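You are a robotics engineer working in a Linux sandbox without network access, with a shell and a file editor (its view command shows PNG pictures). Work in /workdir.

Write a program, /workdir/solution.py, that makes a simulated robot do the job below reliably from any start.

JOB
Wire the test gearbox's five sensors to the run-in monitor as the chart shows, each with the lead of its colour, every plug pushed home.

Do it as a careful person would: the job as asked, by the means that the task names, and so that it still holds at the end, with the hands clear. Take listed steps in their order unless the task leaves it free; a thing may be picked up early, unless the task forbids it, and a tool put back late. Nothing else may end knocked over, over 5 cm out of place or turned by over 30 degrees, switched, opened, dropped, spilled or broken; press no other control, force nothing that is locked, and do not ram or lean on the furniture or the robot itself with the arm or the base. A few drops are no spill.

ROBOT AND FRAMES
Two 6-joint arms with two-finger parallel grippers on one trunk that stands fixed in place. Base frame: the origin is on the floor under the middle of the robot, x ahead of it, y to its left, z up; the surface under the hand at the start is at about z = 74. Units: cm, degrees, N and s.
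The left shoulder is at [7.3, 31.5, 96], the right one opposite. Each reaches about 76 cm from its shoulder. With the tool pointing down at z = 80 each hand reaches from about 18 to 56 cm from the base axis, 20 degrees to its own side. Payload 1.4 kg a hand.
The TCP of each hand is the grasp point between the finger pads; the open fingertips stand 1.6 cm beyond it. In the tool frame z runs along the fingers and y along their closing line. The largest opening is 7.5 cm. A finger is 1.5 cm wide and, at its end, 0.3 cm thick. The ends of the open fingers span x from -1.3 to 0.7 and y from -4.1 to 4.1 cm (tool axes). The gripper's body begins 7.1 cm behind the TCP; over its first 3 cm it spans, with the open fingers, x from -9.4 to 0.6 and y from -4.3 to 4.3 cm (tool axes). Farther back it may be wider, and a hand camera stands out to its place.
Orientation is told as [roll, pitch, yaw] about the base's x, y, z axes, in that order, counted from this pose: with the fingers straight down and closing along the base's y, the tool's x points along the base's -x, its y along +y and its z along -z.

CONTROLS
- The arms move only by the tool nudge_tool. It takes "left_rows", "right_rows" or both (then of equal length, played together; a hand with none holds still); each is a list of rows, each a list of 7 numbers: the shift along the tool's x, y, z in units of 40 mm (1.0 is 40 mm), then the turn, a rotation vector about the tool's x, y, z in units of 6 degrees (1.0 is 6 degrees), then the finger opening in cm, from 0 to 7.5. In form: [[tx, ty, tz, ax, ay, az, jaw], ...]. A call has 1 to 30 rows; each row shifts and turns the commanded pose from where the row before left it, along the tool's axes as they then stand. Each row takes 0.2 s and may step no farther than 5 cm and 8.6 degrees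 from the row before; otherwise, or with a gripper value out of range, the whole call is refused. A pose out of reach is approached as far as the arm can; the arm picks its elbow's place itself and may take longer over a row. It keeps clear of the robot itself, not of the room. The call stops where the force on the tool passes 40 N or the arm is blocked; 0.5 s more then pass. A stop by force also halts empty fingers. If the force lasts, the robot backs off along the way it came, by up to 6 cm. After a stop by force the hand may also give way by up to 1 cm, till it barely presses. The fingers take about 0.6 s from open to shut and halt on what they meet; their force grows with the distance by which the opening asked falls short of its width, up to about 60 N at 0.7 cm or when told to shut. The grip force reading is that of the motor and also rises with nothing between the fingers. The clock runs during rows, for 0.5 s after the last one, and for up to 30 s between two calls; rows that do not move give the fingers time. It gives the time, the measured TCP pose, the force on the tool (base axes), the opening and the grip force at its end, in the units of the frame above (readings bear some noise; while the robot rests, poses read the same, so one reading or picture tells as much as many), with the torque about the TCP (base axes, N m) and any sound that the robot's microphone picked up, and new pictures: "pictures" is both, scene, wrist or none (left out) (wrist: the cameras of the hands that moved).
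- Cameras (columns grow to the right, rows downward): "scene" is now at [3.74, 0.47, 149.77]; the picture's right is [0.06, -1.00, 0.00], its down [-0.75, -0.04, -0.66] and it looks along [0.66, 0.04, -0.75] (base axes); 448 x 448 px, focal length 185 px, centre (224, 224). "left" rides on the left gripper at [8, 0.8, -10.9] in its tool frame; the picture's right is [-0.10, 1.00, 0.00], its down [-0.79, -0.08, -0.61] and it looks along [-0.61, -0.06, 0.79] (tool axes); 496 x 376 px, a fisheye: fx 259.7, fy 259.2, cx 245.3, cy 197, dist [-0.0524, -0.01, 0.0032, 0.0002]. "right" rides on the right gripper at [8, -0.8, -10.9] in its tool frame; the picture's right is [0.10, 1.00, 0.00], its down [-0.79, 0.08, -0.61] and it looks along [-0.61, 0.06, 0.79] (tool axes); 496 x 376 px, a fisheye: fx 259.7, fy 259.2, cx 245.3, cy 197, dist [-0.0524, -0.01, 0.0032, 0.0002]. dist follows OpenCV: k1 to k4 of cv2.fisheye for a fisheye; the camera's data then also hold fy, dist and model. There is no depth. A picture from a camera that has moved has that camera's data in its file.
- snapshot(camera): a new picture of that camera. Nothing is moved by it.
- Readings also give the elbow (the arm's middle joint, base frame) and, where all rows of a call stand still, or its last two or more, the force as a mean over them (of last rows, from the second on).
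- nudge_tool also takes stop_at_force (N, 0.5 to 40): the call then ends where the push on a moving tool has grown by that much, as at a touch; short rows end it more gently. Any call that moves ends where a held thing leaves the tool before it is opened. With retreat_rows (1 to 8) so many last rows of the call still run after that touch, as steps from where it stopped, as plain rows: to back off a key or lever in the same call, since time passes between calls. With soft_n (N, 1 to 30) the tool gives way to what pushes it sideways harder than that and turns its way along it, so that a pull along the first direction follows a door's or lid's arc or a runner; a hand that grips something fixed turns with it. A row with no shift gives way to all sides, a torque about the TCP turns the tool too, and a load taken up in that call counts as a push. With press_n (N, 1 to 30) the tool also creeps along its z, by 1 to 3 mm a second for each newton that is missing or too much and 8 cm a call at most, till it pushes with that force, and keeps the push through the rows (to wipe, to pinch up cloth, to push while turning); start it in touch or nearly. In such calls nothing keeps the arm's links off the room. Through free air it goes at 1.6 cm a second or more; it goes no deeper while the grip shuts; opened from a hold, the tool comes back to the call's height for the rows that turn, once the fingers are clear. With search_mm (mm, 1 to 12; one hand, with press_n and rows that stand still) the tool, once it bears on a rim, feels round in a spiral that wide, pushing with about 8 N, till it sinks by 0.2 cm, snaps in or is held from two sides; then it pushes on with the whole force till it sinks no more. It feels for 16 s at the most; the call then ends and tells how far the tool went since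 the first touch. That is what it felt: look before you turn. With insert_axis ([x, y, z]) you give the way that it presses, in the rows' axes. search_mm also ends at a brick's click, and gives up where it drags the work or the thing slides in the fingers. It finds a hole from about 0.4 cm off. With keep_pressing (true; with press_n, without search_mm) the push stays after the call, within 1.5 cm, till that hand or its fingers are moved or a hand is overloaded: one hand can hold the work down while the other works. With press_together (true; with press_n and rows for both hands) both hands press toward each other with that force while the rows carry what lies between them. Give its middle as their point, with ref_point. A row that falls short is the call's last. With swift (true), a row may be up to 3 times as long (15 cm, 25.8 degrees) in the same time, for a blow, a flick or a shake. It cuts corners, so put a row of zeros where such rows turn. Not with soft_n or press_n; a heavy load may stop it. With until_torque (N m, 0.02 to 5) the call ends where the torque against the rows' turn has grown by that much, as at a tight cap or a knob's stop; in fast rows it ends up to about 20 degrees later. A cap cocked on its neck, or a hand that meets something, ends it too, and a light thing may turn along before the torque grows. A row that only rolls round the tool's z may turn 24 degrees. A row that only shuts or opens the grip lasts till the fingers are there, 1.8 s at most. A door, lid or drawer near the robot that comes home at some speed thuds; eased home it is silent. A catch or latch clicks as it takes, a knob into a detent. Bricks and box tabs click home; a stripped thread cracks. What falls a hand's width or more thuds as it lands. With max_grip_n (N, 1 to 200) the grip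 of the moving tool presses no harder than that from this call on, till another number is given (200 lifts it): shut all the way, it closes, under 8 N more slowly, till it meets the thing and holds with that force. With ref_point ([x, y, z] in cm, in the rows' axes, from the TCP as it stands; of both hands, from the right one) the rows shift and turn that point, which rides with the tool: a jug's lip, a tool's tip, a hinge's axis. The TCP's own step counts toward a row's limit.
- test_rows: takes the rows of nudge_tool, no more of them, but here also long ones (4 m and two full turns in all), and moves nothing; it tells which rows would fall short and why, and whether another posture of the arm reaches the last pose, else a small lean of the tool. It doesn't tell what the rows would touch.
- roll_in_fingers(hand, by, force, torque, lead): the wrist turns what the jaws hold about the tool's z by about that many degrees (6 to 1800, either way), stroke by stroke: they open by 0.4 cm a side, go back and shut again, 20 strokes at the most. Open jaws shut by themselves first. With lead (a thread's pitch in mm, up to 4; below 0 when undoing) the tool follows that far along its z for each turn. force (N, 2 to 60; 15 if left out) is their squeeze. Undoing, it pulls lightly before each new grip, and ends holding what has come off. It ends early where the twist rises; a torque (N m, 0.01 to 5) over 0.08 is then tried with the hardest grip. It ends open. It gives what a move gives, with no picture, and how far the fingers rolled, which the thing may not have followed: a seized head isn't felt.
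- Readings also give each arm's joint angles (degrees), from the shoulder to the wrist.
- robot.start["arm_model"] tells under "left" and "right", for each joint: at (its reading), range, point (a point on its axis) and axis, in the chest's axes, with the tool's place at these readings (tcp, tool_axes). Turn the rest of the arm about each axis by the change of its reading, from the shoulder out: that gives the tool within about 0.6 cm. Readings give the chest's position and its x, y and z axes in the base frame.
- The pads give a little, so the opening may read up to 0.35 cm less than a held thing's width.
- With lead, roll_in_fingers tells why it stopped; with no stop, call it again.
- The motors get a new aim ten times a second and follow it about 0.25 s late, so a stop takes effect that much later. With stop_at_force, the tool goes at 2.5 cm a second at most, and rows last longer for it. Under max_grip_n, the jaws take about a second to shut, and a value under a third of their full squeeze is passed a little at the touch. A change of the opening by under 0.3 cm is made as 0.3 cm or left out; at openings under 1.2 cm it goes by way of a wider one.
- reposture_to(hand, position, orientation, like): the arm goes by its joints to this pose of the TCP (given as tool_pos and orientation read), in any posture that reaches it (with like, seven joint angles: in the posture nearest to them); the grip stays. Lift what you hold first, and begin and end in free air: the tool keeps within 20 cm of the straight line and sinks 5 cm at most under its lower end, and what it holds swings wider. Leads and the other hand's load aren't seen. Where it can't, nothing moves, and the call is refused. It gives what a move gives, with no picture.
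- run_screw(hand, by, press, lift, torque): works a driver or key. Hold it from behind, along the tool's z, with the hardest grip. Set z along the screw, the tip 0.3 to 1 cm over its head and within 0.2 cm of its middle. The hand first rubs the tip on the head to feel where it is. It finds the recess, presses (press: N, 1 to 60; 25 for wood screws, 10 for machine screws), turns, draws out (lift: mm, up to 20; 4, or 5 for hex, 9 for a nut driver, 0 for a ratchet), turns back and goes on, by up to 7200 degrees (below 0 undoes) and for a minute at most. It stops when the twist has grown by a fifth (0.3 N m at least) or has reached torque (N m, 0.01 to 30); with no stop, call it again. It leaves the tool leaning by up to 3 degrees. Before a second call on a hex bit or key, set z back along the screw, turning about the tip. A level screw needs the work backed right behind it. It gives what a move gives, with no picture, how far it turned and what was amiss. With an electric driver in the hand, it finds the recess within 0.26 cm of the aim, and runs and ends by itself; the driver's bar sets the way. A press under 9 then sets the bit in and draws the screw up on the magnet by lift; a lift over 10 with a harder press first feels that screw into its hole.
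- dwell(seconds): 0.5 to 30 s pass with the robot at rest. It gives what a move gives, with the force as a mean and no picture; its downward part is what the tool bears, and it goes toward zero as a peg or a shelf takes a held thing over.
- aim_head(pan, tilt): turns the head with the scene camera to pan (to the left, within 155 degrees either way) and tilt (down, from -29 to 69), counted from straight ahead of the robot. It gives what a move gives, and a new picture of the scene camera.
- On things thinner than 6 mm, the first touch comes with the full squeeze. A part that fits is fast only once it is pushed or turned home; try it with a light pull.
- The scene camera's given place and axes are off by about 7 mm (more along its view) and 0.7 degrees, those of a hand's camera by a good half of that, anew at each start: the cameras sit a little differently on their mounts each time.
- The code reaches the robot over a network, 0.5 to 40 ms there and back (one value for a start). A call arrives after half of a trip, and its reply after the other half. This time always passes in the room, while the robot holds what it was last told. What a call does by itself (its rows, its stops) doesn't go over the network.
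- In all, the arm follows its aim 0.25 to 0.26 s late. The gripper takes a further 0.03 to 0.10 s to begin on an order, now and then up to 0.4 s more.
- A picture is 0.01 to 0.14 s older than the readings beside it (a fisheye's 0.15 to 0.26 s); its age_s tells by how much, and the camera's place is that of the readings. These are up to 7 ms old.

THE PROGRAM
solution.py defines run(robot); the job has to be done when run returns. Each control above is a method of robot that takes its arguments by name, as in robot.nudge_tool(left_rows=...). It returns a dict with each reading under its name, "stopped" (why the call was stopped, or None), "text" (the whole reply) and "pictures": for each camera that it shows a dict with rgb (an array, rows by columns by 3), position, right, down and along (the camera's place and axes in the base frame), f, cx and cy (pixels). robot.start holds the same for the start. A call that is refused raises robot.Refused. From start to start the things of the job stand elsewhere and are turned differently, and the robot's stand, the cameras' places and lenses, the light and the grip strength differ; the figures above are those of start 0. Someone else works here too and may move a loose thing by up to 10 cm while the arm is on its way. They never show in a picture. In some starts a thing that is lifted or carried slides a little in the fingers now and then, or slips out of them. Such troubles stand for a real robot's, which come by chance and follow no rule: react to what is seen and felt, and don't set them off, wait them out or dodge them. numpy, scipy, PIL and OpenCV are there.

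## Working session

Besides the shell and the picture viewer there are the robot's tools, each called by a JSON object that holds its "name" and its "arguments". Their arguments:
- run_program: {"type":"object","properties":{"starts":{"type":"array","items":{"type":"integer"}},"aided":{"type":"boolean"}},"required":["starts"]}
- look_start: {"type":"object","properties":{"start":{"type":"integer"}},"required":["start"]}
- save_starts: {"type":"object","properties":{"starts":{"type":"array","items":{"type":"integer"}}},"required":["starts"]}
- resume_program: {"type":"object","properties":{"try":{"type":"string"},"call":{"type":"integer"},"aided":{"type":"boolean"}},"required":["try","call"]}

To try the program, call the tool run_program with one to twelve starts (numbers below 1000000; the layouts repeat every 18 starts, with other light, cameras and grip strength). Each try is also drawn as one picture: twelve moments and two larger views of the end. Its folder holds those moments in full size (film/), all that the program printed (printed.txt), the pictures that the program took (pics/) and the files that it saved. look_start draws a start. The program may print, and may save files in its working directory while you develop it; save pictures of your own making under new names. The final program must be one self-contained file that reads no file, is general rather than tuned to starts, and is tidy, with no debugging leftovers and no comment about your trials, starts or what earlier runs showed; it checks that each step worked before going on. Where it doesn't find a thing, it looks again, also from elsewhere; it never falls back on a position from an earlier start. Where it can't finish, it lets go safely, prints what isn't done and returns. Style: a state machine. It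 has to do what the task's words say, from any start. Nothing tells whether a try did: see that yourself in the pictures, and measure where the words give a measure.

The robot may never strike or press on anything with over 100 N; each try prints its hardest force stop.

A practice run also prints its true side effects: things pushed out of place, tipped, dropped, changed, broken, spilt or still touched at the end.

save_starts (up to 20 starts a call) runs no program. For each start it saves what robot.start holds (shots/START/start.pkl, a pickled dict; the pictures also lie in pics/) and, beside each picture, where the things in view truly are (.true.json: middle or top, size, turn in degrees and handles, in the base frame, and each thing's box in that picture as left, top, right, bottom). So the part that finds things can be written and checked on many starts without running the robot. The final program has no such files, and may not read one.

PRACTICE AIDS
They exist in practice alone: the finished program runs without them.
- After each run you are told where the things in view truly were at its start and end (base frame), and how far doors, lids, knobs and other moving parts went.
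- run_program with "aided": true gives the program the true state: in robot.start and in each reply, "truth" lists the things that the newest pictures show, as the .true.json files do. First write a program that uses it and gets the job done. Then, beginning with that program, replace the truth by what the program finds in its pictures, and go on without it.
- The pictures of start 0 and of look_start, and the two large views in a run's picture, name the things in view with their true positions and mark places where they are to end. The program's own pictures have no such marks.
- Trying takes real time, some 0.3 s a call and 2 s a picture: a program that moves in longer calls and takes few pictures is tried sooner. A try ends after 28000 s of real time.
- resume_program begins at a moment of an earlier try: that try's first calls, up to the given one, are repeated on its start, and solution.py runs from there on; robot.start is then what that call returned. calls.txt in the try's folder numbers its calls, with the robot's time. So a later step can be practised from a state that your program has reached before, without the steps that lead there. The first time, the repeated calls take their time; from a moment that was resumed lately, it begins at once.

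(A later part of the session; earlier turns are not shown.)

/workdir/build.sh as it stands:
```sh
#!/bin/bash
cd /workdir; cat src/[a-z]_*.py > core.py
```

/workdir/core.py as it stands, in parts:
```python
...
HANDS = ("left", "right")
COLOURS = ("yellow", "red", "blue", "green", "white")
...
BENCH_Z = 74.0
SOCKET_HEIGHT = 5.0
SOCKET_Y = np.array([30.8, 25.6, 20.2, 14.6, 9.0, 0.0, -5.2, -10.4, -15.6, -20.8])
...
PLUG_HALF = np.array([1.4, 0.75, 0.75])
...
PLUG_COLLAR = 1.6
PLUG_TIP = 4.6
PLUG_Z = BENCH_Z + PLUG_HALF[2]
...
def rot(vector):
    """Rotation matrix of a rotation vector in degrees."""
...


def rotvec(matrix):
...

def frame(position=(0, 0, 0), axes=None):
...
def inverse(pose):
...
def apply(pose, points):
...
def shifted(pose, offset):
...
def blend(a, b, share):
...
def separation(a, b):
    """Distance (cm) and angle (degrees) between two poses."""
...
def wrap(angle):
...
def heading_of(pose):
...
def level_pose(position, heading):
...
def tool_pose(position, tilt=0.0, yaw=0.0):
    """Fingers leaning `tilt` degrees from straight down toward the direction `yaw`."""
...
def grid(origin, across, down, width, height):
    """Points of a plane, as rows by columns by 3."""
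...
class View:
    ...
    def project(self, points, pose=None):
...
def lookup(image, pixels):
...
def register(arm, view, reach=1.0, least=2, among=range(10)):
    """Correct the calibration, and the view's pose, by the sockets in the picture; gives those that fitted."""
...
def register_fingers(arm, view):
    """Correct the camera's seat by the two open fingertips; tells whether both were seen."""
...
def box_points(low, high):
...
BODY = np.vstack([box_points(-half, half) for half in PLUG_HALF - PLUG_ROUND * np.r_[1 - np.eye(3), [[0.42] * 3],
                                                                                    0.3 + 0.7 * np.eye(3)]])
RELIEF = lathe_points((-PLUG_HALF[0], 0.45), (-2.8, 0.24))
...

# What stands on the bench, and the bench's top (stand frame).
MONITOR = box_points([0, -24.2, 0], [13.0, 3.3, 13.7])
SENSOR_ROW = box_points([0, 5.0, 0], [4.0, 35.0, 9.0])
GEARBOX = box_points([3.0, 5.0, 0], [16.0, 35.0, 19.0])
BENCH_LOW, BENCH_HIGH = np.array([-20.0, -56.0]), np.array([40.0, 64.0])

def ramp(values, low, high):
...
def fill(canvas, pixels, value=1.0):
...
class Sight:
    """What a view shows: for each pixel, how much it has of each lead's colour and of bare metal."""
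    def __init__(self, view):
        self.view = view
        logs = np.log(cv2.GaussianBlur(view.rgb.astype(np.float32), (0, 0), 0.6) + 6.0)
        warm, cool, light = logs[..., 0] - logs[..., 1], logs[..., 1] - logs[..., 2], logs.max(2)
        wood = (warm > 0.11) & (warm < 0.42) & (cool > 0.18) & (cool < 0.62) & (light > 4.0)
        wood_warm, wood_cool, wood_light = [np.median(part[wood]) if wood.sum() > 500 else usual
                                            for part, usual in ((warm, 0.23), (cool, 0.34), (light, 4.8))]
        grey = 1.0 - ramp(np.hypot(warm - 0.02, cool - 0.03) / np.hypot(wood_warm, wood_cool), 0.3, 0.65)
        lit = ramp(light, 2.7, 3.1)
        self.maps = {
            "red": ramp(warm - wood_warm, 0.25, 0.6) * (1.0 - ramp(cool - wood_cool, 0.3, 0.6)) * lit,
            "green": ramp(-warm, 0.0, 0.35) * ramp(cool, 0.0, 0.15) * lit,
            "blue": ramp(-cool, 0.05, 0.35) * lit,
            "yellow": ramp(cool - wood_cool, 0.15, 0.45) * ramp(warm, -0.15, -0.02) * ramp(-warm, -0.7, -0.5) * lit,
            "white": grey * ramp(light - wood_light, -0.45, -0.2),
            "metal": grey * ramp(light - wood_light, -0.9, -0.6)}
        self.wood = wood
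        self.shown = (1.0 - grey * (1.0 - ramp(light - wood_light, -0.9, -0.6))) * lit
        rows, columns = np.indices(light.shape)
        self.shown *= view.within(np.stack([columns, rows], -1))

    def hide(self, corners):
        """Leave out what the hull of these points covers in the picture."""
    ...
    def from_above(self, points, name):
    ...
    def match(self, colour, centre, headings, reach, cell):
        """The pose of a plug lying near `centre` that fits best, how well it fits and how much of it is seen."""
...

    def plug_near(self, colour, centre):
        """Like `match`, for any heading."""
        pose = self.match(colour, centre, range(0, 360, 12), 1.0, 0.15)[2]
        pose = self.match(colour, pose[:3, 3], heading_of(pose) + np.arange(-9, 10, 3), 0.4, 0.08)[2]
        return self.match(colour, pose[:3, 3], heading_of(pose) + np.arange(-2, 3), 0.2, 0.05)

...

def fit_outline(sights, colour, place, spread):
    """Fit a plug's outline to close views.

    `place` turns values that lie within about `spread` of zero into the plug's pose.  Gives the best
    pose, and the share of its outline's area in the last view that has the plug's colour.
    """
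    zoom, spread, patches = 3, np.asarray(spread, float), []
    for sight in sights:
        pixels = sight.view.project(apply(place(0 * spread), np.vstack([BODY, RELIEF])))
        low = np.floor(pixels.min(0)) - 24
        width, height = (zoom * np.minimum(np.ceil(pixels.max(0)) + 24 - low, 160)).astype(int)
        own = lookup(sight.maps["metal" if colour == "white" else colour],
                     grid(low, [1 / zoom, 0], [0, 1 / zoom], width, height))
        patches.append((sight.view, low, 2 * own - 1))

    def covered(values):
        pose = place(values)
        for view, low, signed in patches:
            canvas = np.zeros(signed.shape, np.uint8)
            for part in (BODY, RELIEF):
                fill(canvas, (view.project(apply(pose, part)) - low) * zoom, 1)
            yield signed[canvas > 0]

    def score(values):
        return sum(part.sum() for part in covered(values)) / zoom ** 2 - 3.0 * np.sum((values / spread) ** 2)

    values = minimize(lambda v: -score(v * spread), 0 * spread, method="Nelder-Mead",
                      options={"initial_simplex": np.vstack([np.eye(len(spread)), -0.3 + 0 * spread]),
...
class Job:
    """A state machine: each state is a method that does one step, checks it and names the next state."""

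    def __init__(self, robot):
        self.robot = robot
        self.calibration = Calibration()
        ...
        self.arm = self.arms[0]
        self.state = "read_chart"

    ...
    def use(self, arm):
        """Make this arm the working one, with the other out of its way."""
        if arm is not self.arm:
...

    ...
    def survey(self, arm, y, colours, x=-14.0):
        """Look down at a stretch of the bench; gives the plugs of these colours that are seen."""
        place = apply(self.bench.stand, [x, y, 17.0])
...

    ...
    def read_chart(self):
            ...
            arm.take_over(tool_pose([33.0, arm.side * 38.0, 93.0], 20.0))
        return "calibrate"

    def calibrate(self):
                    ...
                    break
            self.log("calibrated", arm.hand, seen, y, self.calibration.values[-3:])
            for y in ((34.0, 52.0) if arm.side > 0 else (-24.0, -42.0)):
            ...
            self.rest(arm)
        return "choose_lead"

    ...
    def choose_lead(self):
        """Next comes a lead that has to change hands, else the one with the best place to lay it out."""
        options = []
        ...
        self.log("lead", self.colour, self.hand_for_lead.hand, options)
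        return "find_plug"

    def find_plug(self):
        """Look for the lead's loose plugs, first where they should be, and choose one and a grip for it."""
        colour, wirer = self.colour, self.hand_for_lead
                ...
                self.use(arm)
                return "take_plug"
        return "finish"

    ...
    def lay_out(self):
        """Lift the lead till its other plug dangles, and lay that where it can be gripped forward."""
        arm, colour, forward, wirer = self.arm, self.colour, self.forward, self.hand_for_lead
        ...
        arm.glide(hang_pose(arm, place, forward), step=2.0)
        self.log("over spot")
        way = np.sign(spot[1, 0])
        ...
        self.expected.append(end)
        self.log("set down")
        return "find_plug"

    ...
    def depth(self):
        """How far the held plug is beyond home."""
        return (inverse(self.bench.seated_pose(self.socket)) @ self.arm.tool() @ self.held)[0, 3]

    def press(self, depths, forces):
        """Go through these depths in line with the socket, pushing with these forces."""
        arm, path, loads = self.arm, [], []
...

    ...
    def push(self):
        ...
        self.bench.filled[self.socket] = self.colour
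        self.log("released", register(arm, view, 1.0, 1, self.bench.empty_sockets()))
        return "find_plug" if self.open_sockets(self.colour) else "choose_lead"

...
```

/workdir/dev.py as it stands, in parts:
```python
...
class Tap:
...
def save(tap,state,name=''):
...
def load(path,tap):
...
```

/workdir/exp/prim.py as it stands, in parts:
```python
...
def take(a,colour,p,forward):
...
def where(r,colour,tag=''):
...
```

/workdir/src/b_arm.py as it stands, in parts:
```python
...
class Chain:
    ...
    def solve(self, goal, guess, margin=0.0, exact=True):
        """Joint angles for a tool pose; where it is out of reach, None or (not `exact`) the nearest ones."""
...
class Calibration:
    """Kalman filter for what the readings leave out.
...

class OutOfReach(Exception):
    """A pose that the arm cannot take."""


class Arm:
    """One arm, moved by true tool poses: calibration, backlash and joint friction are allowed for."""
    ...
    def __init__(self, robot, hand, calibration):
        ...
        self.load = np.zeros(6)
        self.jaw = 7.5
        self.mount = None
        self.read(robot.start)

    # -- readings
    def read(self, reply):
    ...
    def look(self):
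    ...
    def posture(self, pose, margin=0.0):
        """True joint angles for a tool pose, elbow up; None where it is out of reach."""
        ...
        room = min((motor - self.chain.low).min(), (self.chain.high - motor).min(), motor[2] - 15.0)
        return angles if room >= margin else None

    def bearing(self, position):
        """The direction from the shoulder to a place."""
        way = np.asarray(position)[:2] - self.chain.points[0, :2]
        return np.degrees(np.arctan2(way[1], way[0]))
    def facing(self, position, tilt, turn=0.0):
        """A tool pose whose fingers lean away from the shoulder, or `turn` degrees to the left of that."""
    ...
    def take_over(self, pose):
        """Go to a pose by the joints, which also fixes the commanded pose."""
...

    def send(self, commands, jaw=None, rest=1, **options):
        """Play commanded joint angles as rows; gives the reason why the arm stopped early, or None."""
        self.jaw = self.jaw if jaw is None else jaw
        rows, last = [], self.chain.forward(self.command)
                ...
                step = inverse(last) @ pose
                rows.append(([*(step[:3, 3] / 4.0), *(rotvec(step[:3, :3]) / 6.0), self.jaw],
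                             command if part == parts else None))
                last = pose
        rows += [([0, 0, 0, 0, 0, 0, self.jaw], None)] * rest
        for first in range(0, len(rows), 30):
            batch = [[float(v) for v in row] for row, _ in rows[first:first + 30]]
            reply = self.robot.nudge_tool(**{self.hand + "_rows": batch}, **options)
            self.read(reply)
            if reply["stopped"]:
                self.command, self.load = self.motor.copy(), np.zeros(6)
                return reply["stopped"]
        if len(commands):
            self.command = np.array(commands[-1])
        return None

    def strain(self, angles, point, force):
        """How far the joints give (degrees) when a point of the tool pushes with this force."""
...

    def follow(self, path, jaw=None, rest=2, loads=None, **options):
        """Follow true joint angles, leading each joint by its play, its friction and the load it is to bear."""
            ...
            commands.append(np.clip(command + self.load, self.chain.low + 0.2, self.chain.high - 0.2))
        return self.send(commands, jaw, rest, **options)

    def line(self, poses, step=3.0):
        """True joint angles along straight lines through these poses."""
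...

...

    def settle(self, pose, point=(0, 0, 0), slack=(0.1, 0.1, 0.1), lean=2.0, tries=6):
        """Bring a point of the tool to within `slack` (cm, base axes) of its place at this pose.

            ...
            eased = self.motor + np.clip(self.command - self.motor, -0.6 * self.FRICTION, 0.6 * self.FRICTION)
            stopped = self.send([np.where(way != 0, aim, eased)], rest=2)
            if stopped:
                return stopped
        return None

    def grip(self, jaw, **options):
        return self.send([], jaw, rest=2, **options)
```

View /workdir/v/m.png

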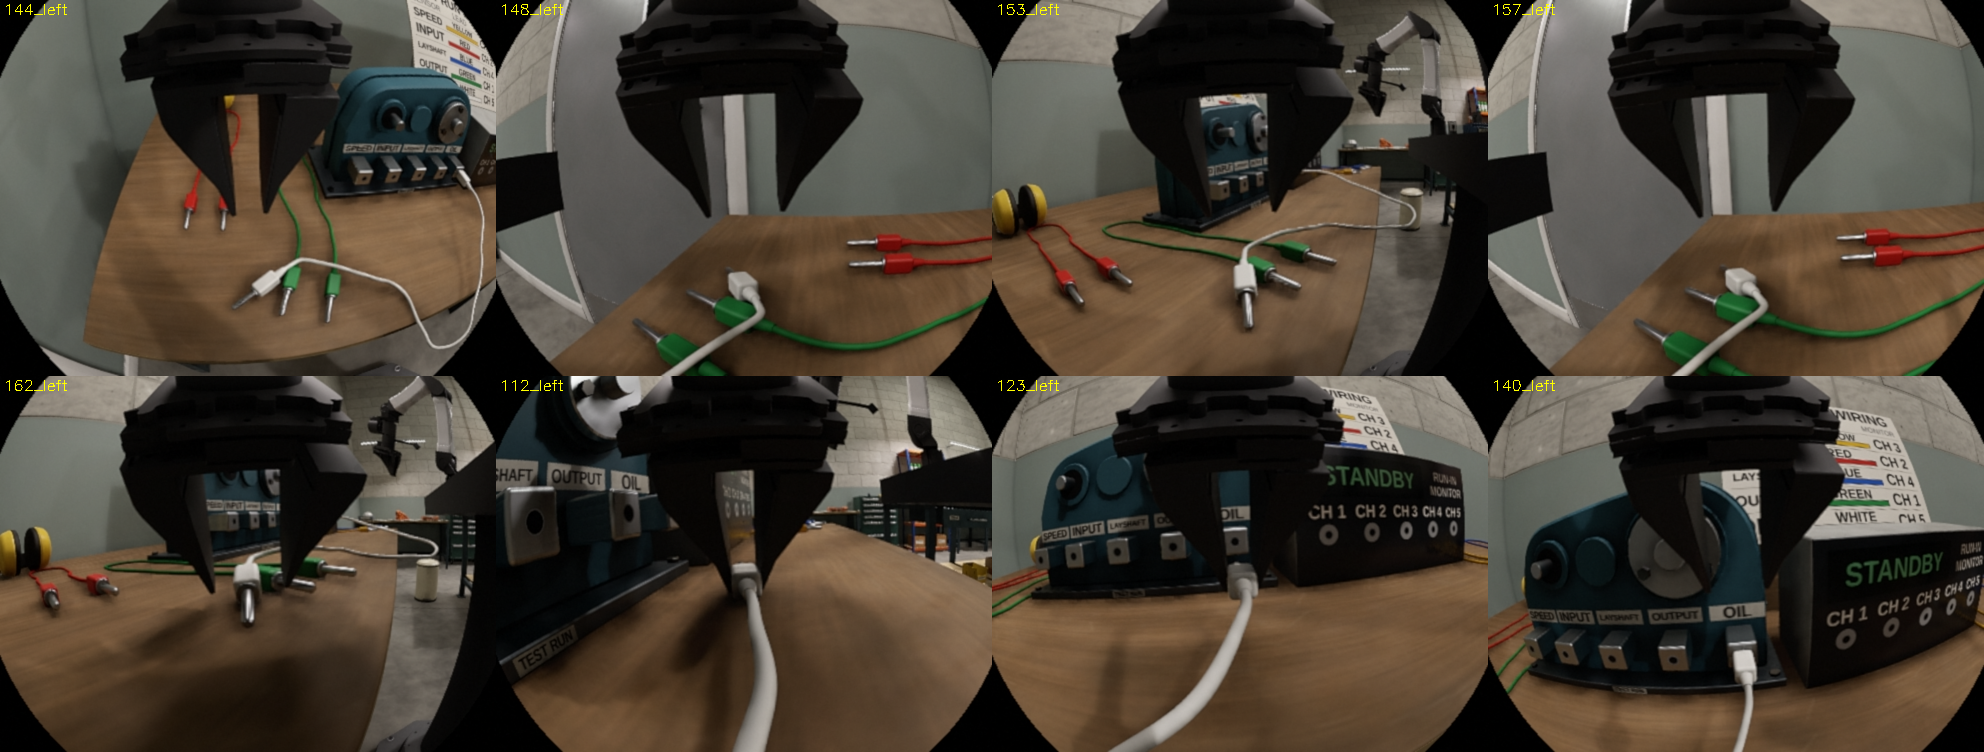

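```bash
cd /workdir; cp -r src src_draft1; python3 - <<'EOF'
import re
p='src/b_arm.py'; s=open(p).read()
s=s.replace('''class OutOfReach(Exception):
    """A pose that the arm cannot take."""
''','''class Setback(Exception):
    """A step that did not work."""
''')
s=s.replace('''        self.jaw = 7.5
        self.mount = None
''','''        self.jaw = 7.5
        self.holding = False
        self.mount = None
''')
s=s.replace('''        """Play commanded joint angles as rows; gives the reason why the arm stopped early, or None."""
''','''        """Play commanded joint angles as rows."""
''')
s=s.replace('''            reply = self.robot.nudge_tool(**{self.hand + "_rows": batch}, **options)
            self.read(reply)
            if reply["stopped"]:
                self.command, self.load = self.motor.copy(), np.zeros(6)
                return reply["stopped"]
        if len(commands):
            self.command = np.array(commands[-1])
        return None
''','''            reply = self.robot.nudge_tool(**{self.hand + "_rows": batch})
            self.read(reply)
            lost = self.holding and self.width < 1.0
            if lost or reply["stopped"]:
                self.holding &= not lost
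                self.command, self.load = self.motor.copy(), np.zeros(6)
                raise Setback("the plug slipped out" if lost else reply["stopped"])
        if len(commands):
            self.command = np.array(commands[-1])
''')
s=s.replace("def send(self, commands, jaw=None, rest=1, **options):","def send(self, commands, jaw=None):")
s=s.replace('''                rows.append(([*(step[:3, 3] / 4.0), *(rotvec(step[:3, :3]) / 6.0), self.jaw],
                             command if part == parts else None))
''','''                rows.append([*(step[:3, 3] / 4.0), *(rotvec(step[:3, :3]) / 6.0), self.jaw])
''')
s=s.replace("rows += [([0, 0, 0, 0, 0, 0, self.jaw], None)] * rest","rows += [[0, 0, 0, 0, 0, 0, self.jaw]] * 2")
s=s.replace("for row, _ in rows[first:first + 30]]","for row in rows[first:first + 30]]")
s=s.replace("def follow(self, path, jaw=None, rest=2, loads=None, **options):","def follow(self, path, jaw=None, loads=None):")
s=s.replace("        return self.send(commands, jaw, rest, **options)","        self.send(commands, jaw)")
a=s.index("    def line(self, poses"); b=s.index("    def settle(")
s=s[:a]+'''    def route(self, poses, step=4.0):
        """True joint angles along straight lines through these poses, turning the way round that the joints allow."""
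        path, angles, origin = [], self.angles(), self.tool()
        for pose in poses:
            first, last = angles, self.posture(pose)
            if last is None:
                raise Setback("a pose is out of reach")
            parts = int(max(separation(origin, pose)[0] / step, np.abs(last - first).max() / (1.8 * step))) + 1
            for share in np.arange(1, parts + 1) / parts:
                between = first + share * (last - first)
                goal = frame(blend(origin, pose, share)[:3, 3], self.chain.forward(between)[:3, :3])
                angles = self.chain.solve(goal, between, exact=False)
                path.append(angles)
            origin = pose
        return path

    def move(self, *poses, jaw=None, step=4.0):
        self.follow(self.route(poses, step), jaw)

'''+s[b:]
s=s.replace('''            stopped = self.send([np.where(way != 0, aim, eased)], rest=2)
            if stopped:
                return stopped
        return None

    def grip(self, jaw, **options):
        return self.send([], jaw, rest=2, **options)''','''            self.send([np.where(way != 0, aim, eased)])

    def shut(self):
        """Shut the fingers; tells whether they hold a plug's body by two faces, with nothing else."""
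        self.send([], 0.0)
        self.holding = 1.2 < self.width < 1.62
        return self.holding

    def release(self, jaw=3.0):
        self.holding = False
        self.send([], jaw)''')
s=s.replace('''        return angles if room >= margin else None
''','''        return angles if room >= margin else None

    def reaches(self, *poses, margin=2.0):
        return all(self.posture(pose, margin) is not None for pose in poses)
''')
open(p,'w').write(s)

p='src/d_plugs.py'; s=open(p).read()
s=s.replace('''BENCH_LOW, BENCH_HIGH =''','''WALL = box_points([-60.0, 70.0, -20.0], [60.0, 120.0, 120.0])
BENCH_LOW, BENCH_HIGH =''')
s=s.replace("# What stands on the bench, and the bench's top (stand frame).","# What stands on and beside the bench, and the bench's top (stand frame).")
s=s.replace('''    def plug_near(self, colour, centre):
        """Like `match`, for any heading."""
        pose = self.match(colour, centre, range(0, 360, 12), 1.0, 0.15)[2]
''','''    def plug_near(self, colour, centre, headings=range(0, 360, 12), reach=1.0):
        """Like `match`, from coarse to fine."""
        pose = self.match(colour, centre, headings, reach, 0.15)[2]
''')
s=s.replace('''        self.wood = wood
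''','''        self.grey, self.light = grey, light
''')
a=s.index("def fit_outline")
s=s[:a]+'''def fit_outline(sights, colour, place, spread):
    """Fit a plug's outline to close views.

    `place` turns values that lie within about `spread` of zero into the plug's pose.  Gives the best
    pose, and the share of its outline's area in the last view that has the plug's colour.
    """
    zoom, spread, patches = 3, np.asarray(spread, float), []
    for sight in sights:
        pixels = sight.view.project(apply(place(0 * spread), np.vstack([BODY, RELIEF])))
        low = np.floor(pixels.min(0)) - 24
        width, height = (zoom * np.minimum(np.ceil(pixels.max(0)) + 24 - low, 160)).astype(int)
        patch = grid(low, [1 / zoom, 0], [0, 1 / zoom], width, height)
        own = lookup(sight.maps[colour], patch)
        if colour == "white":
            grey, light = lookup(sight.grey, patch), lookup(sight.light, patch)
            inside = fill(np.zeros(own.shape, np.uint8), (pixels - low) * zoom, 1) > 0
            own = grey * ramp(light - np.percentile((light * grey)[inside], 65), -0.75, -0.35)
        patches.append((sight.view, low, 2 * own - 1))

'''+s[s.index("    def covered(values):"):]
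open(p,'w').write(s)
EOF
cat > src/e_bench.py <<'EOF'


# ---------------------------------------------------------------- what lies where, and where the hand fits

GRIP_TILT = 45.0
GRIP_Z = BENCH_Z + 1.6
YAW_RANGE = 85.0


def outline_points(corners, count=5):
    pairs = np.array(list(itertools.combinations(np.asarray(corners, float), 2)))
    shares = np.linspace(0, 1, count)[:, None, None]
    return (pairs[:, 0] * shares + pairs[:, 1] * (1 - shares)).reshape(-1, 3)


HAND_POINTS = np.vstack([
    outline_points([*box_points([0.5, -2.2, 1.55], [0.6, 2.2, 1.55]), *box_points([-9.4, -4.3, -7.1], [0.6, 4.3, -7.1])]),
    outline_points(box_points([-9.4, -5.0, -10.1], [0.6, 5.0, -7.1])),
    outline_points(box_points([-7.8, -3.5, -22.0], [-0.8, 3.5, -10.1])),
    box_points([6.7, -2.1, -12.2], [9.3, 2.1, -9.6])])


def grip_pose(plug, forward, mismatch=0.0):
    """The tool's pose on a lying plug, with the pin away from the hand (forward) or toward it."""
    yaw = heading_of(plug) + mismatch + (0.0 if forward else 180.0)
    position = plug[:3, 3] - rot([0, 0, yaw]) @ [0.75 if forward else 0.2, 0, 0] + [0, 0, GRIP_Z - PLUG_Z]
    return tool_pose(position, GRIP_TILT, yaw)


def hover_pose(grip):
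    return shifted(grip, np.array([0, 0, 7.0]) + 2.0 * np.r_[grip[:2, 0], 0])


def hang_pose(arm, place, forward, lower=0.0):
    """The tool's pose when the far plug of the lead that it holds dangles over `place`, or `lower` cm below that."""
    height = (70.0 if forward else 63.0) - lower
    tilt = np.interp(height, [25.0, 45.0, 63.0, 71.0], [45.0, 68.0, 100.0, 118.0])
    offset = rot([0, 0, arm.bearing(place)]) @ [1.5 if forward else -6.0, 0, 0]
    return arm.facing([place[0] + offset[0], place[1] + offset[1], BENCH_Z + height], tilt)


HELD_FORWARD = inverse(grip_pose(np.eye(4), True))


class Bench:
    """The loose plugs as last seen, the filled sockets, and a map of the leads on the bench."""

    CELL = 0.5

    def __init__(self, calibration):
        self.calibration = calibration
        self.loose = {colour: [] for colour in COLOURS}
        self.filled = {}
        width, height = ((BENCH_HIGH - BENCH_LOW) / self.CELL).astype(int)
        self.cells = grid([*BENCH_LOW, 0.4], [self.CELL, 0, 0], [0, self.CELL, 0], width, height)
        self.leads = {colour: np.zeros((height, width), np.float32) for colour in COLOURS}

    @property
    def stand(self):
        return self.calibration.stand()

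    def local(self, point):
        return apply(inverse(self.stand), point)

    def empty_sockets(self):
        return [socket for socket in range(10) if socket not in self.filled]

    def seated_pose(self, socket, depth=0.0, roll=0.0):
        """A plug in line with a socket, `depth` cm beyond home."""
        return self.stand @ frame([depth - PLUG_COLLAR, SOCKET_Y[socket], SOCKET_HEIGHT], rot([roll, 0, 0]))

    def solids(self):
        plugs = [box_points([-4.5, SOCKET_Y[socket] - 0.9, 4.1], [0, SOCKET_Y[socket] + 0.9, 5.9])
                 for socket in self.filled]
        return [MONITOR, SENSOR_ROW, GEARBOX, *plugs]

    def clearance(self, tool):
        """The distance between the hand and the nearest solid thing."""
        points = apply(inverse(self.stand) @ tool, HAND_POINTS)
        return min(np.maximum(box.min(0) - points, points - box.max(0)).max(1).min() for box in [WALL, *self.solids()])

    def note(self, sight, colours):
        """Take in what a view shows of the leads; gives the loose plugs of these colours that it shows."""
        for box in self.solids():
            sight.hide(apply(self.stand, box))
        points = apply(self.stand, self.cells)
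        rays = points - sight.view.pose[:3, 3]
        distance = np.linalg.norm(rays, axis=-1)
        near = (distance < 42.0) & (-rays[..., 2] > 0.45 * distance)
        for colour in COLOURS:
            own, shown = sight.from_above(points, colour)
            self.leads[colour] = np.where(near & (shown > 0.8), own, self.leads[colour])
        return {colour: [pose for fit, _, pose in sight.plugs(colour, self.stand) if fit > 0.58][:2]
                for colour in colours}

    def clutter(self, colour, pose, along, across):
        """The area (square cm) of other leads within a soft-edged patch round a pose."""
        others = sum(self.leads[other] for other in COLOURS if other != colour)
        local = apply(inverse(pose) @ self.stand, self.cells[others > 0.05])
        weight = np.exp(-(local[:, 0] / along) ** 4 - (local[:, 1] / across) ** 2)
        return (weight * others[others > 0.05]).sum() * self.CELL ** 2

    def plan_grip(self, arm, plug, forward, most=24.0):
        """The tool's pose for taking a plug and how much it is turned against the plug; None if there is none."""
        for mismatch in sorted(np.arange(-most, most + 1, 6.0), key=abs):
            grip = grip_pose(plug, forward, mismatch)
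            if abs(wrap(heading_of(grip) + 180.0 - arm.bearing(grip[:3, 3]))) > YAW_RANGE + 15.0:
                continue
            poses = grip, hover_pose(grip)
            if min(map(self.clearance, poses)) > 0.3 and arm.reaches(*poses):
                return grip, abs(mismatch)
        return None

    def plan_roll(self, arm, socket):
        """How far a plug is to be rolled for the arm to push it into a socket; None if it is out of reach."""
        for roll in -arm.side * np.array([0.0, 10.0, 20.0, 30.0]):
            if arm.reaches(*[self.seated_pose(socket, depth, roll) @ inverse(HELD_FORWARD) for depth in (1.5, -7.0)],
                           margin=4.0):
                return roll
        return None

    def spots(self, colour):
        """Places for a loose plug whose lead runs along the stand's front, each with a cost for what is in the way."""
        for x, y, way in itertools.product((-10.0, -7.0, -3.0, 1.0, 5.0), np.arange(-48.0, 57.0, 2.0), (1.0, -1.0)):
            beside = y > 44.0 + max(x, 0.0) if way > 0 else y < -34.0 - max(x, 0.0)
            if x > -10.0 and not beside:
                continue
            spot = self.stand @ level_pose([x, y, PLUG_HALF[2]], np.degrees(np.arctan2(22.0 * way, x + 13.0)))
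            cost = 0.5 * self.clutter(colour, spot @ frame([-1.5, 0, 0]), 7.5, 4.5)
            cost += 0.4 * (x == -10.0) + max(0.0, y - 52.0, -44.0 - y) / 3.0
            cost += sum(3.0 * np.exp(-((way * (y - SOCKET_Y[socket]) + 5.0) / 13.0) ** 4) for socket in self.filled)
            yield cost, spot, way

    def stretch(self, spot, y):
        """The length of lead between a spot and a place in front of the stand."""
        x, spot_y = self.local(spot[:3, 3])[:2]
        return abs(spot_y - y) + 0.5 * (x + 10.0)

    def plan_laying(self, colour, carrier, errands):
        """Where to lay a dangling plug.

        Each errand names an arm that could take it from there, and the socket that the carrier goes on
        to, or None.  Gives the cost, the plug's pose and the socket; None if there is no such place.
        """
        options = []
        for (cost, spot, way), (taker, socket) in itertools.product(self.spots(colour), errands):
            spare = YAW_RANGE - abs(wrap(heading_of(spot) - taker.bearing(spot[:3, 3])))
            if socket is not None:
                end = SOCKET_Y[socket]
            else:
                end = self.local([0, carrier.side * (-16.0 if way == carrier.side else 46.0), 0])[1]
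            if spare > 0.0 and way * (self.local(spot[:3, 3])[1] - end) > 0.0:
                length = self.stretch(spot, end)
                cost += (max(0.0, 45.0 - spare) / 15.0) ** 2 + (max(0.0, 41.0 - length) / 8.0) ** 2
                options.append((cost + (socket is not None) * (max(0.0, length - 46.0) / 3.0) ** 2, spot, socket, taker))
        for cost, spot, socket, taker in sorted(options, key=lambda option: option[0])[:150]:
            if (carrier.reaches(*[hang_pose(carrier, apply(spot, [5.0, 0, 0]), forward) for forward in (True, False)])
                    and all(self.plan_grip(taker, shifted(spot, offset), True, 0.0)
                            for offset in ([2.0, 0, 0], 3.0 * spot[:3, 0]))):
                return cost, spot, socket
        return None

    def plan_placing(self, colour, carrier, forward, takers, socket):
        """Where to set down by hand the free plug of a lead that is seated in `socket`; None if there is no place."""
        options = []
        for cost, spot, way in self.spots(colour):
            length = self.stretch(spot, SOCKET_Y[socket])
            if way * (self.local(spot[:3, 3])[1] - SOCKET_Y[socket]) > 0.0 and length < 50.0:
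                for turn, taker in itertools.product(np.arange(-45.0, 46.0, 7.5), takers):
                    plug = spot @ frame(axes=rot([0, 0, turn]))
                    spare = YAW_RANGE - abs(wrap(heading_of(plug) - taker.bearing(plug[:3, 3])))
                    own = abs(wrap(heading_of(plug) + 180.0 * (not forward) - carrier.bearing(plug[:3, 3])))
                    if spare > -15.0 and own < YAW_RANGE + 15.0:
                        options.append((cost + (turn / 30.0) ** 2 + (max(0.0, 30.0 - spare) / 20.0) ** 2
                                        + (max(0.0, 40.0 - length) / 10.0) ** 2, plug, taker))
        for _, plug, taker in sorted(options, key=lambda option: option[0])[:300]:
            if self.plan_grip(carrier, plug, forward, 0.0) and self.plan_grip(taker, plug, True, 6.0):
                return plug
        return None
EOF
cat > src/g_job.py <<'EOF'


# ---------------------------------------------------------------- the job

MOUTH = PLUG_COLLAR - PLUG_TIP
PATIENCE = 14


class Job:
    """A state machine: each state is a method that does one step, checks it and names the next state."""

    def __init__(self, robot):
        self.robot = robot
        self.calibration = Calibration()
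        self.arms = [Arm(robot, hand, self.calibration) for hand in HANDS]
        self.bench = Bench(self.calibration)
        self.chart = {}
        self.efforts = dict.fromkeys((*COLOURS, None), 0)
        self.colour = None
        self.arm = self.arms[0]
        self.socket = None
        self.placings = 0
        self.pushes = 0
        self.inspections = 0
        self.state = "read_chart"

    def step(self):
        try:
            self.state = getattr(self, self.state)()
        except (Setback, self.robot.Refused) as trouble:
            print(f"{self.colour or 'setting up'}, {self.state}: {trouble}")
            self.efforts[self.colour] += 1
            self.state = "recover"

    def log(self, *words):
        pass

    # -- helpers

    def use(self, arm):
        """Make this arm the working one, with the other out of its way."""
        if arm is not self.arm:
            self.rest()
        self.arm = arm

    def travel(self, goal, jaw=None, step=4.0):
        """Take the hand to a pose by the lowest way that keeps clear of everything."""
        arm, clearance = self.arm, self.bench.clearance
        tool = arm.tool()
        least = min(1.5, clearance(tool) - 0.3, clearance(goal) - 0.3)
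        for height, back in ((10.0, 0.0), (10.0, 5.0), (16.0, 2.0), (24.0, 0.0), (24.0, 8.0), (7.0, 2.0)):
            vias = [shifted(pose, [-back, 0, max(0.0, BENCH_Z + height - pose[2, 3])]) for pose in (tool, goal)]
            vias = [via for via, end in zip(vias, (tool, goal)) if separation(via, end)[0] > 1.0 and arm.reaches(via)]
            path = arm.route([*vias, goal], step)
            if all(clearance(arm.chain.forward(angles)) > least for angles in path):
                return arm.follow(path, jaw)
        raise Setback("no clear way for the hand")

    def rest(self):
        self.travel(self.arm.facing([27.0, self.arm.side * 44.0, BENCH_Z + 22.0], 20.0))

    def survey(self, x, y, colours):
        """Look down at a stretch of the bench; gives the plugs of these colours that are seen."""
        arm, place = self.arm, apply(self.bench.stand, [x, y, 17.0])
        for pose in (tool_pose(place, 10.0), tool_pose(place, 20.0), arm.facing(place, 30.0), arm.facing(place, 40.0)):
            if arm.reaches(pose) and self.bench.clearance(pose) > 0.5:
                self.travel(pose, jaw=1.5)
                found = self.bench.note(Sight(arm.look()), colours)
                self.log("survey", y, found)
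                return found
        return {colour: [] for colour in colours}

    def merge(self, colour, plugs):
        old = [p for p in self.bench.loose[colour] if all(separation(p, q)[0] > 2.2 for q in plugs)]
        self.bench.loose[colour] = (plugs + old)[:2]

    def open_sockets(self, colour):
        return [socket for socket in self.chart[colour] if socket not in self.bench.filled]

    def seated_socket(self):
        return next(socket for socket in self.chart[self.colour] if socket in self.bench.filled)

    def wirers(self, sockets):
        """The arms that reach all of these sockets."""
        return [arm for arm in self.arms if all(self.bench.plan_roll(arm, socket) is not None for socket in sockets)]

    def errands(self, colour):
        """For a lead with both ends loose: who could take the second plug, with the socket for the first."""
        first, second = self.chart[colour]
        return [(taker, socket) for socket, other in ((first, second), (second, first))
                for taker in self.wirers([other])]

    def nearest_wirer(self, socket):
        return min(self.wirers([socket]), key=lambda arm: -arm.side * (SOCKET_Y[socket] - 4.0))

    def depth(self):
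        """How far the held plug is beyond home."""
        return (inverse(self.bench.seated_pose(self.socket)) @ self.arm.tool() @ self.held)[0, 3]

    def in_line(self, depth):
        """The tool's pose with the held plug in line with its socket."""
        return shifted(self.bench.seated_pose(self.socket, depth, self.roll), self.offset) @ inverse(self.held)

    def press(self, depths, forces):
        """Go through these depths in line with the socket, pushing with these forces."""
        arm, path, loads = self.arm, [], []
        angles, axis = arm.angles(), self.bench.stand[:3, 0]
        for depth, force in zip(depths, forces):
            angles = arm.chain.solve(self.in_line(depth), angles, exact=False)
            path.append(angles)
            loads.append(arm.strain(angles, self.held[:3, 3], force * axis))
        arm.follow(path, loads=loads)

    def seat_depth(self, sight, socket, colour):
        """How far beyond home a view shows the plug in a socket; None if it shows no such plug."""
        home = self.bench.seated_pose(socket)
        plug, share = fit_outline([sight], colour, lambda v: home @ frame(v[:3], rot([v[3], 0, 0])),
                                  [0.8, 0.2, 0.02, 20.0])
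        self.log("seat", socket, (inverse(home) @ plug)[:3, 3], share)
        return (inverse(home) @ plug)[0, 3] if share > 0.55 else None

    def over_socket(self, socket, roll):
        return shifted(self.bench.seated_pose(socket, 0.0, roll) @ inverse(HELD_FORWARD), [-2.0, 0, 8.0])

    # -- states

    def read_chart(self):
        self.chart = {"yellow": (0, 7), "red": (1, 6), "blue": (2, 8), "green": (3, 5), "white": (4, 9)}
        self.calibration.values[-3:] = [48.5, 0, 0]
        for arm in self.arms:
            arm.take_over(tool_pose([33.0, arm.side * 38.0, 93.0], 20.0))
        return "calibrate"

    def calibrate(self):
        for arm in self.arms:
            self.arm, seen = arm, 0
            for x, y, z, tilt, yaw in ((38, 16, 87, 55, 0), (40, 2, 84, 55, 0), (38, 20, 88, 55, -40),
                                       (36, 8, 88, 50, 20), (40, 26, 84, 55, 0)):
                arm.move(tool_pose([x, arm.side * y, z], tilt, arm.side * yaw))
                least = 7 if not seen and arm is self.arms[0] else 3
                seen += bool(register(arm, arm.look(), 1.0 if seen else 4.5, least))
            for y in (22.0, 12.0, 30.0):
                arm.move(tool_pose([34.0, arm.side * y, 84.0]))
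                if register_fingers(arm, arm.look()):
                    break
            self.log("calibrated", arm.hand, seen, y, self.calibration.values[-3:])
            for y in ((34.0, 52.0) if arm.side > 0 else (-24.0, -42.0)):
                for colour, plugs in self.survey(-14.0, y, COLOURS).items():
                    self.merge(colour, plugs)
            self.rest()
        return "choose_lead"

    def choose_lead(self):
        """Next comes a lead that has to change hands, else the one with the best place to lay it out."""
        options = []
        for colour in COLOURS:
            sockets, plugs = self.open_sockets(colour), self.bench.loose[colour]
            if sockets and self.efforts[colour] < PATIENCE:
                wirers = self.wirers(sockets)
                arm = min(wirers, key=lambda arm: -arm.side * sum(plug[1, 3] for plug in plugs))
                plan = self.bench.plan_laying(colour, arm, [(arm, socket) for socket in sockets])
                passes = bool(plugs) and plugs[0][1, 3] * arm.side < -10.0
                options.append(((plan[0] if plan else 50.0) - 100.0 * passes + 20.0 * (not plugs)
                                + 200.0 * (self.efforts[colour] >= PATIENCE // 2), colour))
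        if not options:
            return "inspect"
        self.colour, self.placings = min(options)[1], 0
        self.log("lead", self.colour, options)
        return "find_plug"

    def find_plug(self):
        """Look for the lead's loose plugs, first where they should be, and choose one and a grip for it."""
        colour, bench = self.colour, self.bench
        sockets = self.open_sockets(colour)
        if not sockets or self.efforts[colour] >= PATIENCE:
            return "choose_lead"
        wirers = self.wirers(sockets)
        expected = [plug[:3, 3] for plug in bench.loose[colour]]
        likely = [bench.local(place)[1] for place in expected] or [SOCKET_Y[sockets[0]]]
        places = [(-14.0, np.clip(y + 5.0 * np.sign(20.0 - abs(y)) * np.sign(y), -44.0, 52.0)) for y in likely[:1]]
        places += sorted([(-14.0, y) for y in np.arange(-44.0, 53.0, 16.0)] + [(0.0, 46.0), (0.0, 56.0), (0.0, -36.0), (0.0, -46.0)],
                         key=lambda place: abs(place[1] - likely[0]) + 1.5 * place[0])
        bench.loose[colour] = []
        for x, y in places:
            self.use(self.arm if y * self.arm.side > -14.0 else self.arms[self.arm.side > 0])
            self.merge(colour, self.survey(x, y, [colour])[colour])
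            options = []
            for plug, arm, forward in itertools.product(bench.loose[colour], self.arms, (True, False)):
                plan = bench.plan_grip(arm, plug, forward)
                if plan:
                    cost = plan[1] / 12.0 + bench.clutter(colour, plug, 2.5, 2.0) + 2.0 * (arm is not self.arm)
                    cost += max(0.0, 3.0 - bench.clearance(plan[0])) / 2.0
                    options.append((cost + 10.0 * (not forward or arm not in wirers), plug, arm, forward))
            if options:
                _, self.plug, arm, self.forward = min(options, key=lambda option: option[0])
                self.ready = self.forward and arm in wirers
                others = [plug[:3, 3] for plug in bench.loose[colour] if plug is not self.plug]
                others += sorted(expected, key=lambda place: -np.linalg.norm(place - self.plug[:3, 3]))
                self.partner = (others + [self.plug[:3, 3]])[0]
                if len(sockets) == 1 and not self.ready and self.placings >= 2:
                    break
                self.use(arm)
                return "take_plug"
            if len(sockets) == 1 and bench.loose[colour]:
                break
        if len(sockets) == 1:
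            self.socket = self.seated_socket()
            self.efforts[colour] += 1
            return "unplug"
        self.efforts[colour] += PATIENCE // 2
        return "choose_lead"

    def take_plug(self):
        arm, colour, plug = self.arm, self.colour, self.plug
        self.bench.loose[colour] = [plug, frame(self.partner)]
        for _ in range(3):
            plan = self.bench.plan_grip(arm, plug, self.forward, 30.0)
            if plan is None:
                raise Setback("the plug cannot be gripped as it lies")
            self.travel(hover_pose(plan[0]), jaw=3.4 + 0.03 * plan[1])
            above = Sight(arm.look())
            fit, _, seen = above.plug_near(colour, plug[:3, 3], heading_of(plug) + np.arange(-24, 25, 12), 2.0)
            self.log("hover", seen, fit, plan[1])
            if fit < 0.45:
                raise Setback("the plug is no longer where it was seen")
            distance, angle = separation(seen, plug)
            plug = seen
            if distance < 1.5 and angle < 15.0:
                break
        plan = self.bench.plan_grip(arm, plug, self.forward, 30.0)
        if plan is None:
            raise Setback("the plug cannot be gripped as it lies")
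        grip = plan[0]
        arm.move(shifted(grip, [0, 0, 2.5]), shifted(grip, [0, 0, 0.7]), step=1.5)
        plug, share = fit_outline([above, Sight(arm.look())], colour,
                                  lambda v: plug @ frame(v[:3], rot([0, 0, v[3]])), [0.4, 0.3, 0.3, 3.0])
        self.log("low", plug, share)
        if share < 0.45:
            raise Setback("the plug is not between the fingers")
        grip = grip_pose(plug, self.forward, wrap(heading_of(grip) - heading_of(grip_pose(plug, self.forward))))
        arm.move(grip)
        arm.settle(grip, slack=(0.15, 0.15, 0.08), lean=2.5, tries=3)
        tool = arm.tool()
        if not arm.shut():
            arm.release(3.4)
            raise Setback("the fingers did not get the plug alone")
        lean = np.degrees(np.arcsin((tool @ HELD_FORWARD)[2, 0]))
        self.held = frame(apply(inverse(tool), plug[:3, 3]) * [1, 0, 1], rot([0, lean, 0]) @ HELD_FORWARD[:3, :3])
        self.log("gripped", arm.width, tool[:3, 3] - grip[:3, 3], self.forward, self.ready)
        if len(self.open_sockets(colour)) == 2:
            return "lay_out"
        self.socket = self.open_sockets(colour)[0]
        return "aim" if self.ready else "put_down"

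    def lay_out(self):
        """Lift the lead till its other plug dangles, and lay that where it can be gripped forward."""
        arm, colour, forward, bench = self.arm, self.colour, self.forward, self.bench
        if self.ready:
            errands = self.errands(colour)
        else:
            errands = [(taker, None) for taker in self.wirers(self.chart[colour])]
            self.efforts[colour] += 1
        plan = bench.plan_laying(colour, arm, errands)
        if plan is None:
            raise Setback("no place to lay the lead out")
        _, spot, self.socket = plan
        self.log("spot", spot, self.socket, plan[0])
        tool = arm.tool()
        over = np.array([np.clip(self.partner[0], 39.0, 46.0), arm.side * np.clip(arm.side * self.partner[1], 2.0, 54.0), 0])
        while not arm.reaches(hang_pose(arm, over, forward)):
            over += 0.2 * (np.array([40.0, arm.side * 30.0, 0]) - over)
        between = (over + tool[:3, 3]) / 2
        bench.loose[colour] = [frame(over), spot]
        bench.leads[colour][:] = 0.0
        self.travel(arm.facing([*between[:2], BENCH_Z + 36.0], 55.0))
        arm.move(hang_pose(arm, over, forward))
        self.log("hung")
        bench.loose[colour].reverse()
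        arm.move(hang_pose(arm, apply(spot, [5.0, 0, 0]), forward), step=2.0)
        self.log("over spot")
        arm.move(*[hang_pose(arm, apply(spot, [-along, 0, 0]), forward, lower)
                   for along, lower in ((-4.0, 4.0), (1.0, 9.0), (8.0, 15.0), (20.0, 27.0))], step=2.5)
        self.log("laid")
        self.placings = 0
        if self.ready:
            return "aim"
        way = np.sign(spot[1, 0])
        self.set_down(spot[1, 3] - way * 48.0, way * 90.0 + 180.0 * forward)
        return "find_plug"

    def set_down(self, y, yaw):
        """Set the held plug down in front of the stand, as near to this y and yaw as there is room."""
        arm = self.arm
        y = arm.side * np.clip(arm.side * y, -16.0, 48.0)
        for shift, share in itertools.product((0.0, 6.0, 12.0), (1.0, 0.7, 0.4, 0.0)):
            place = np.array([self.bench.stand[0, 3] - 11.0, y + shift * np.sign(arm.side * 25.0 - y), BENCH_Z + 3.5])
            pose = arm.facing(place, GRIP_TILT, share * np.clip(wrap(yaw - arm.bearing(place)), -70.0, 70.0))
            if arm.reaches(pose, hover_pose(pose)) and self.bench.clearance(pose) > 0.5:
                self.travel(pose, step=3.0)
                arm.release(4.0)
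                self.bench.loose[self.colour][1:] = [pose]
                self.log("set down")
                return
        raise Setback("no place to set the plug down")

    def put_down(self):
        """Set the held plug down so that it can be gripped afresh."""
        arm, colour = self.arm, self.colour
        self.placings += 1
        self.efforts[colour] += 1
        sockets, plug = self.open_sockets(colour), None
        if len(sockets) == 1:
            plug = self.bench.plan_placing(colour, arm, self.forward, self.wirers(sockets), self.seated_socket())
        self.log("placing", plug)
        if plug is None:
            self.set_down(arm.tool()[1, 3], 0.0)
            return "find_plug"
        pose = shifted(grip_pose(plug, self.forward), [0, 0, 0.4])
        self.travel(hover_pose(pose), step=3.0)
        arm.move(pose, step=2.0)
        arm.release(3.4)
        self.bench.loose[colour] = [plug]
        self.log("set down")
        return "find_plug"

    def aim(self):
        """Bring the pin before its socket, and see the hole and how the plug sits in the fingers."""
        arm, bench = self.arm, self.bench
        self.roll, self.offset, self.misses, self.pushes = bench.plan_roll(arm, self.socket), np.zeros(3), 0, 0
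        self.travel(bench.seated_pose(self.socket, -7.0, self.roll) @ frame([0, 0, -1.6]) @ inverse(HELD_FORWARD), step=3.0)
        view = arm.look()
        holes = register(arm, view, 1.0, 1, bench.empty_sockets())
        expected = arm.tool() @ self.held
        plug, share = fit_outline([Sight(view)], self.colour, lambda v: expected @ frame(v[:3], rot([0, v[3], 0])),
                                  [0.15, 0.1, 0.3, 6.0])
        change = inverse(expected) @ plug
        self.log("aim", holes, arm.width, share, change[:3, 3], rotvec(change[:3, :3])[1], expected @ frame([1.6, 0, 0]))
        return "enter"

    def enter(self):
        """Feel the pin into its hole."""
        arm = self.arm
        pose, tip = self.in_line(MOUTH - 0.6), apply(self.held, [PLUG_TIP, 0, 0])
        arm.move(pose, step=1.5)
        arm.settle(pose, tip, slack=(0.3, 0.07, 0.07), lean=1.5)
        self.log("before", apply(arm.tool(), tip) - apply(pose, tip))
        self.press(MOUTH + np.linspace(-0.3, 1.2, 6), [0, 1, 3, 5, 7, 8])
        stray = np.linalg.norm((apply(arm.tool(), tip) - apply(pose, tip))[1:])
        self.log("entered", self.depth() - MOUTH, apply(arm.tool(), tip) - apply(pose, tip), arm.force)
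        if self.depth() - MOUTH > 0.75 and stray < 0.9:
            return "push"
        self.press([MOUTH, MOUTH - 0.5, MOUTH - 1.0], [3, 0, 0])
        offsets = [(0, 0.3), (0, -0.3), (0.3, 0), (-0.3, 0), (0, 0.6), (0, -0.6)]
        if self.misses == len(offsets):
            arm.move(self.in_line(MOUTH - 3.0))
            raise Setback("the pin does not find its hole")
        self.offset = np.array([0, *offsets[self.misses]])
        self.misses += 1
        return "enter"

    def push(self):
        """Push the plug home, let go and see that it is there."""
        arm, bench, socket = self.arm, self.bench, self.socket
        force = min(30.0 + 3.0 * self.pushes, 36.0)
        self.pushes += 1
        try:
            self.press(np.interp(range(16), [0, 6], [self.depth(), 0.0]),
                       np.interp(range(16), [0, 6, 10, 15], [10.0, force, force, 0.0]))
        except Setback as trouble:
            print(f"{self.colour}, push: {trouble}")
        self.log("pushed", self.depth(), arm.force)
        arm.release()
        bench.filled[socket] = self.colour
        arm.move(shifted(arm.tool(), [-0.5, 0, 2.5]), self.over_socket(socket, self.roll), step=2.0)
        view = arm.look()
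        holes = register(arm, view, 1.0, 1, bench.empty_sockets())
        self.seen_depth = self.seat_depth(Sight(view), socket, self.colour)
        self.log("released", holes, self.seen_depth)
        if self.seen_depth is None:
            del bench.filled[socket]
            bench.loose[self.colour].insert(0, bench.seated_pose(socket))
            raise Setback("the plug is not in its socket")
        if self.seen_depth < -0.35 and self.pushes < 3:
            return "push_again"
        return "find_plug"

    def grip_seated(self):
        self.use(self.nearest_wirer(self.socket))
        arm = self.arm
        self.roll, self.offset, self.held = self.bench.plan_roll(arm, self.socket), np.zeros(3), HELD_FORWARD
        self.forward = self.ready = True
        self.travel(self.over_socket(self.socket, self.roll), jaw=3.2)
        view = arm.look()
        register(arm, view, 1.0, 1, self.bench.empty_sockets())
        depth = self.seat_depth(Sight(view), self.socket, self.colour)
        if depth is None:
            del self.bench.filled[self.socket]
            raise Setback("the plug is not in its socket")
        grip = self.in_line(depth)
        arm.move(shifted(grip, [-0.3, 0, 2.5]), grip, step=1.5)
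        arm.settle(grip, slack=(0.15, 0.1, 0.1), tries=3)
        if not arm.shut():
            arm.release()
            raise Setback("the fingers did not get the plug")

    def push_again(self):
        self.grip_seated()
        return "push"

    def unplug(self):
        """Draw the seated plug out again, to lay the lead out anew."""
        self.grip_seated()
        self.press(np.interp(range(12), [0, 11], [0.0, MOUTH - 2.0]), np.interp(range(12), [0, 3, 6], [-5.0, -15.0, 0.0]))
        self.log("unplugged", self.depth())
        del self.bench.filled[self.socket]
        self.partner = ([plug[:3, 3] for plug in self.bench.loose[self.colour]] + [self.arm.tool()[:3, 3]])[0]
        return "lay_out"

    def recover(self):
        """After a setback: get the hand clear and its command in step, and take up the lead again."""
        arm = self.arm
        if self.efforts[self.colour] > 2 * PATIENCE or self.colour is None:
            return None
        if arm.holding:
            return "put_down"
        arm.release(3.4)
        lifted = shifted(arm.tool(), [-1.0, 0, max(0.0, BENCH_Z + 12.0 - arm.tool()[2, 3])])
        if arm.reaches(lifted):
            arm.move(lifted)
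        arm.take_over(arm.reading)
        return "find_plug"

    def inspect(self):
        self.rest()
        return None
EOF
cat > exp/drive.py <<'EOF'
from core import *
import core
from dev import *
def fmt(o):
    if isinstance(o,np.ndarray) and o.shape==(4,4): return f'<{o[0,3]:.1f},{o[1,3]:.1f},{o[2,3]:.2f},{heading_of(o):.0f}>'
    if isinstance(o,dict): return '{'+' '.join(f'{k}:{fmt(v)}' for k,v in o.items() if not(isinstance(v,list) and not v))+'}'
    if isinstance(o,(list,tuple)): return '['+','.join(fmt(v) for v in o)+']'
    if isinstance(o,(float,np.floating)): return f'{o:.2f}'
    return str(o)
FILM=os.path.exists('/workdir/FILM')
LOG=[None]
def log(self,*w):
    r=self.robot; s=f'{r.n} '+' '.join(fmt(x) for x in w)
    if FILM and w[0] in('over spot','laid','set down','released'): r.snapshot(camera='scene')
    if r.truth and self.colour and w[0] in ('over spot','laid','set down','released','aim','low'):
        s+='  T '+' '.join(f"{t['centre']}/{t['yaw']-90:.0f}/{t.get('tilt')}" for t in plugs(r,self.colour))
    print(s,file=LOG[0],flush=True)
Job.log=log
def drive(robot,ck=None,until=None):
    import builtins
    LOG[0]=open('dev.txt','w')
    def both(*a,**k):
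        builtins.print(r.n,*a,**k); builtins.print(r.n,'!!',*a,file=LOG[0],flush=True)
    core.print=both
    if ck: r=Tap(robot,int(os.path.basename(ck)[:4])); job=load('/workdir/runs/'+ck,r)
    else:
        r=Tap(robot); job=Job(r)
        if FILM: r.aim_head(pan=0,tilt=55)
    t0=time.time()
    while job.state and not (until and until(job)):
        save(r,job,job.state); job.step()
    print('END',job.state,len(job.bench.filled),job.efforts,r.n,'calls',int(time.time()-t0),'s')
EOF
cat solution.py; cat > solution.py <<'EOF'
import sys
sys.path[:0]=['/workdir','/workdir/exp']
from drive import *
def run(robot):
    drive(robot)
EOF
./build.sh; python3 -c "import core"
```

```text
import sys; sys.path.insert(0,'/workdir'); sys.path.insert(0,'/workdir/exp')
from drive import *
def run(robot): drive(robot,until=lambda j: len(j.bench.filled)>=2)
```

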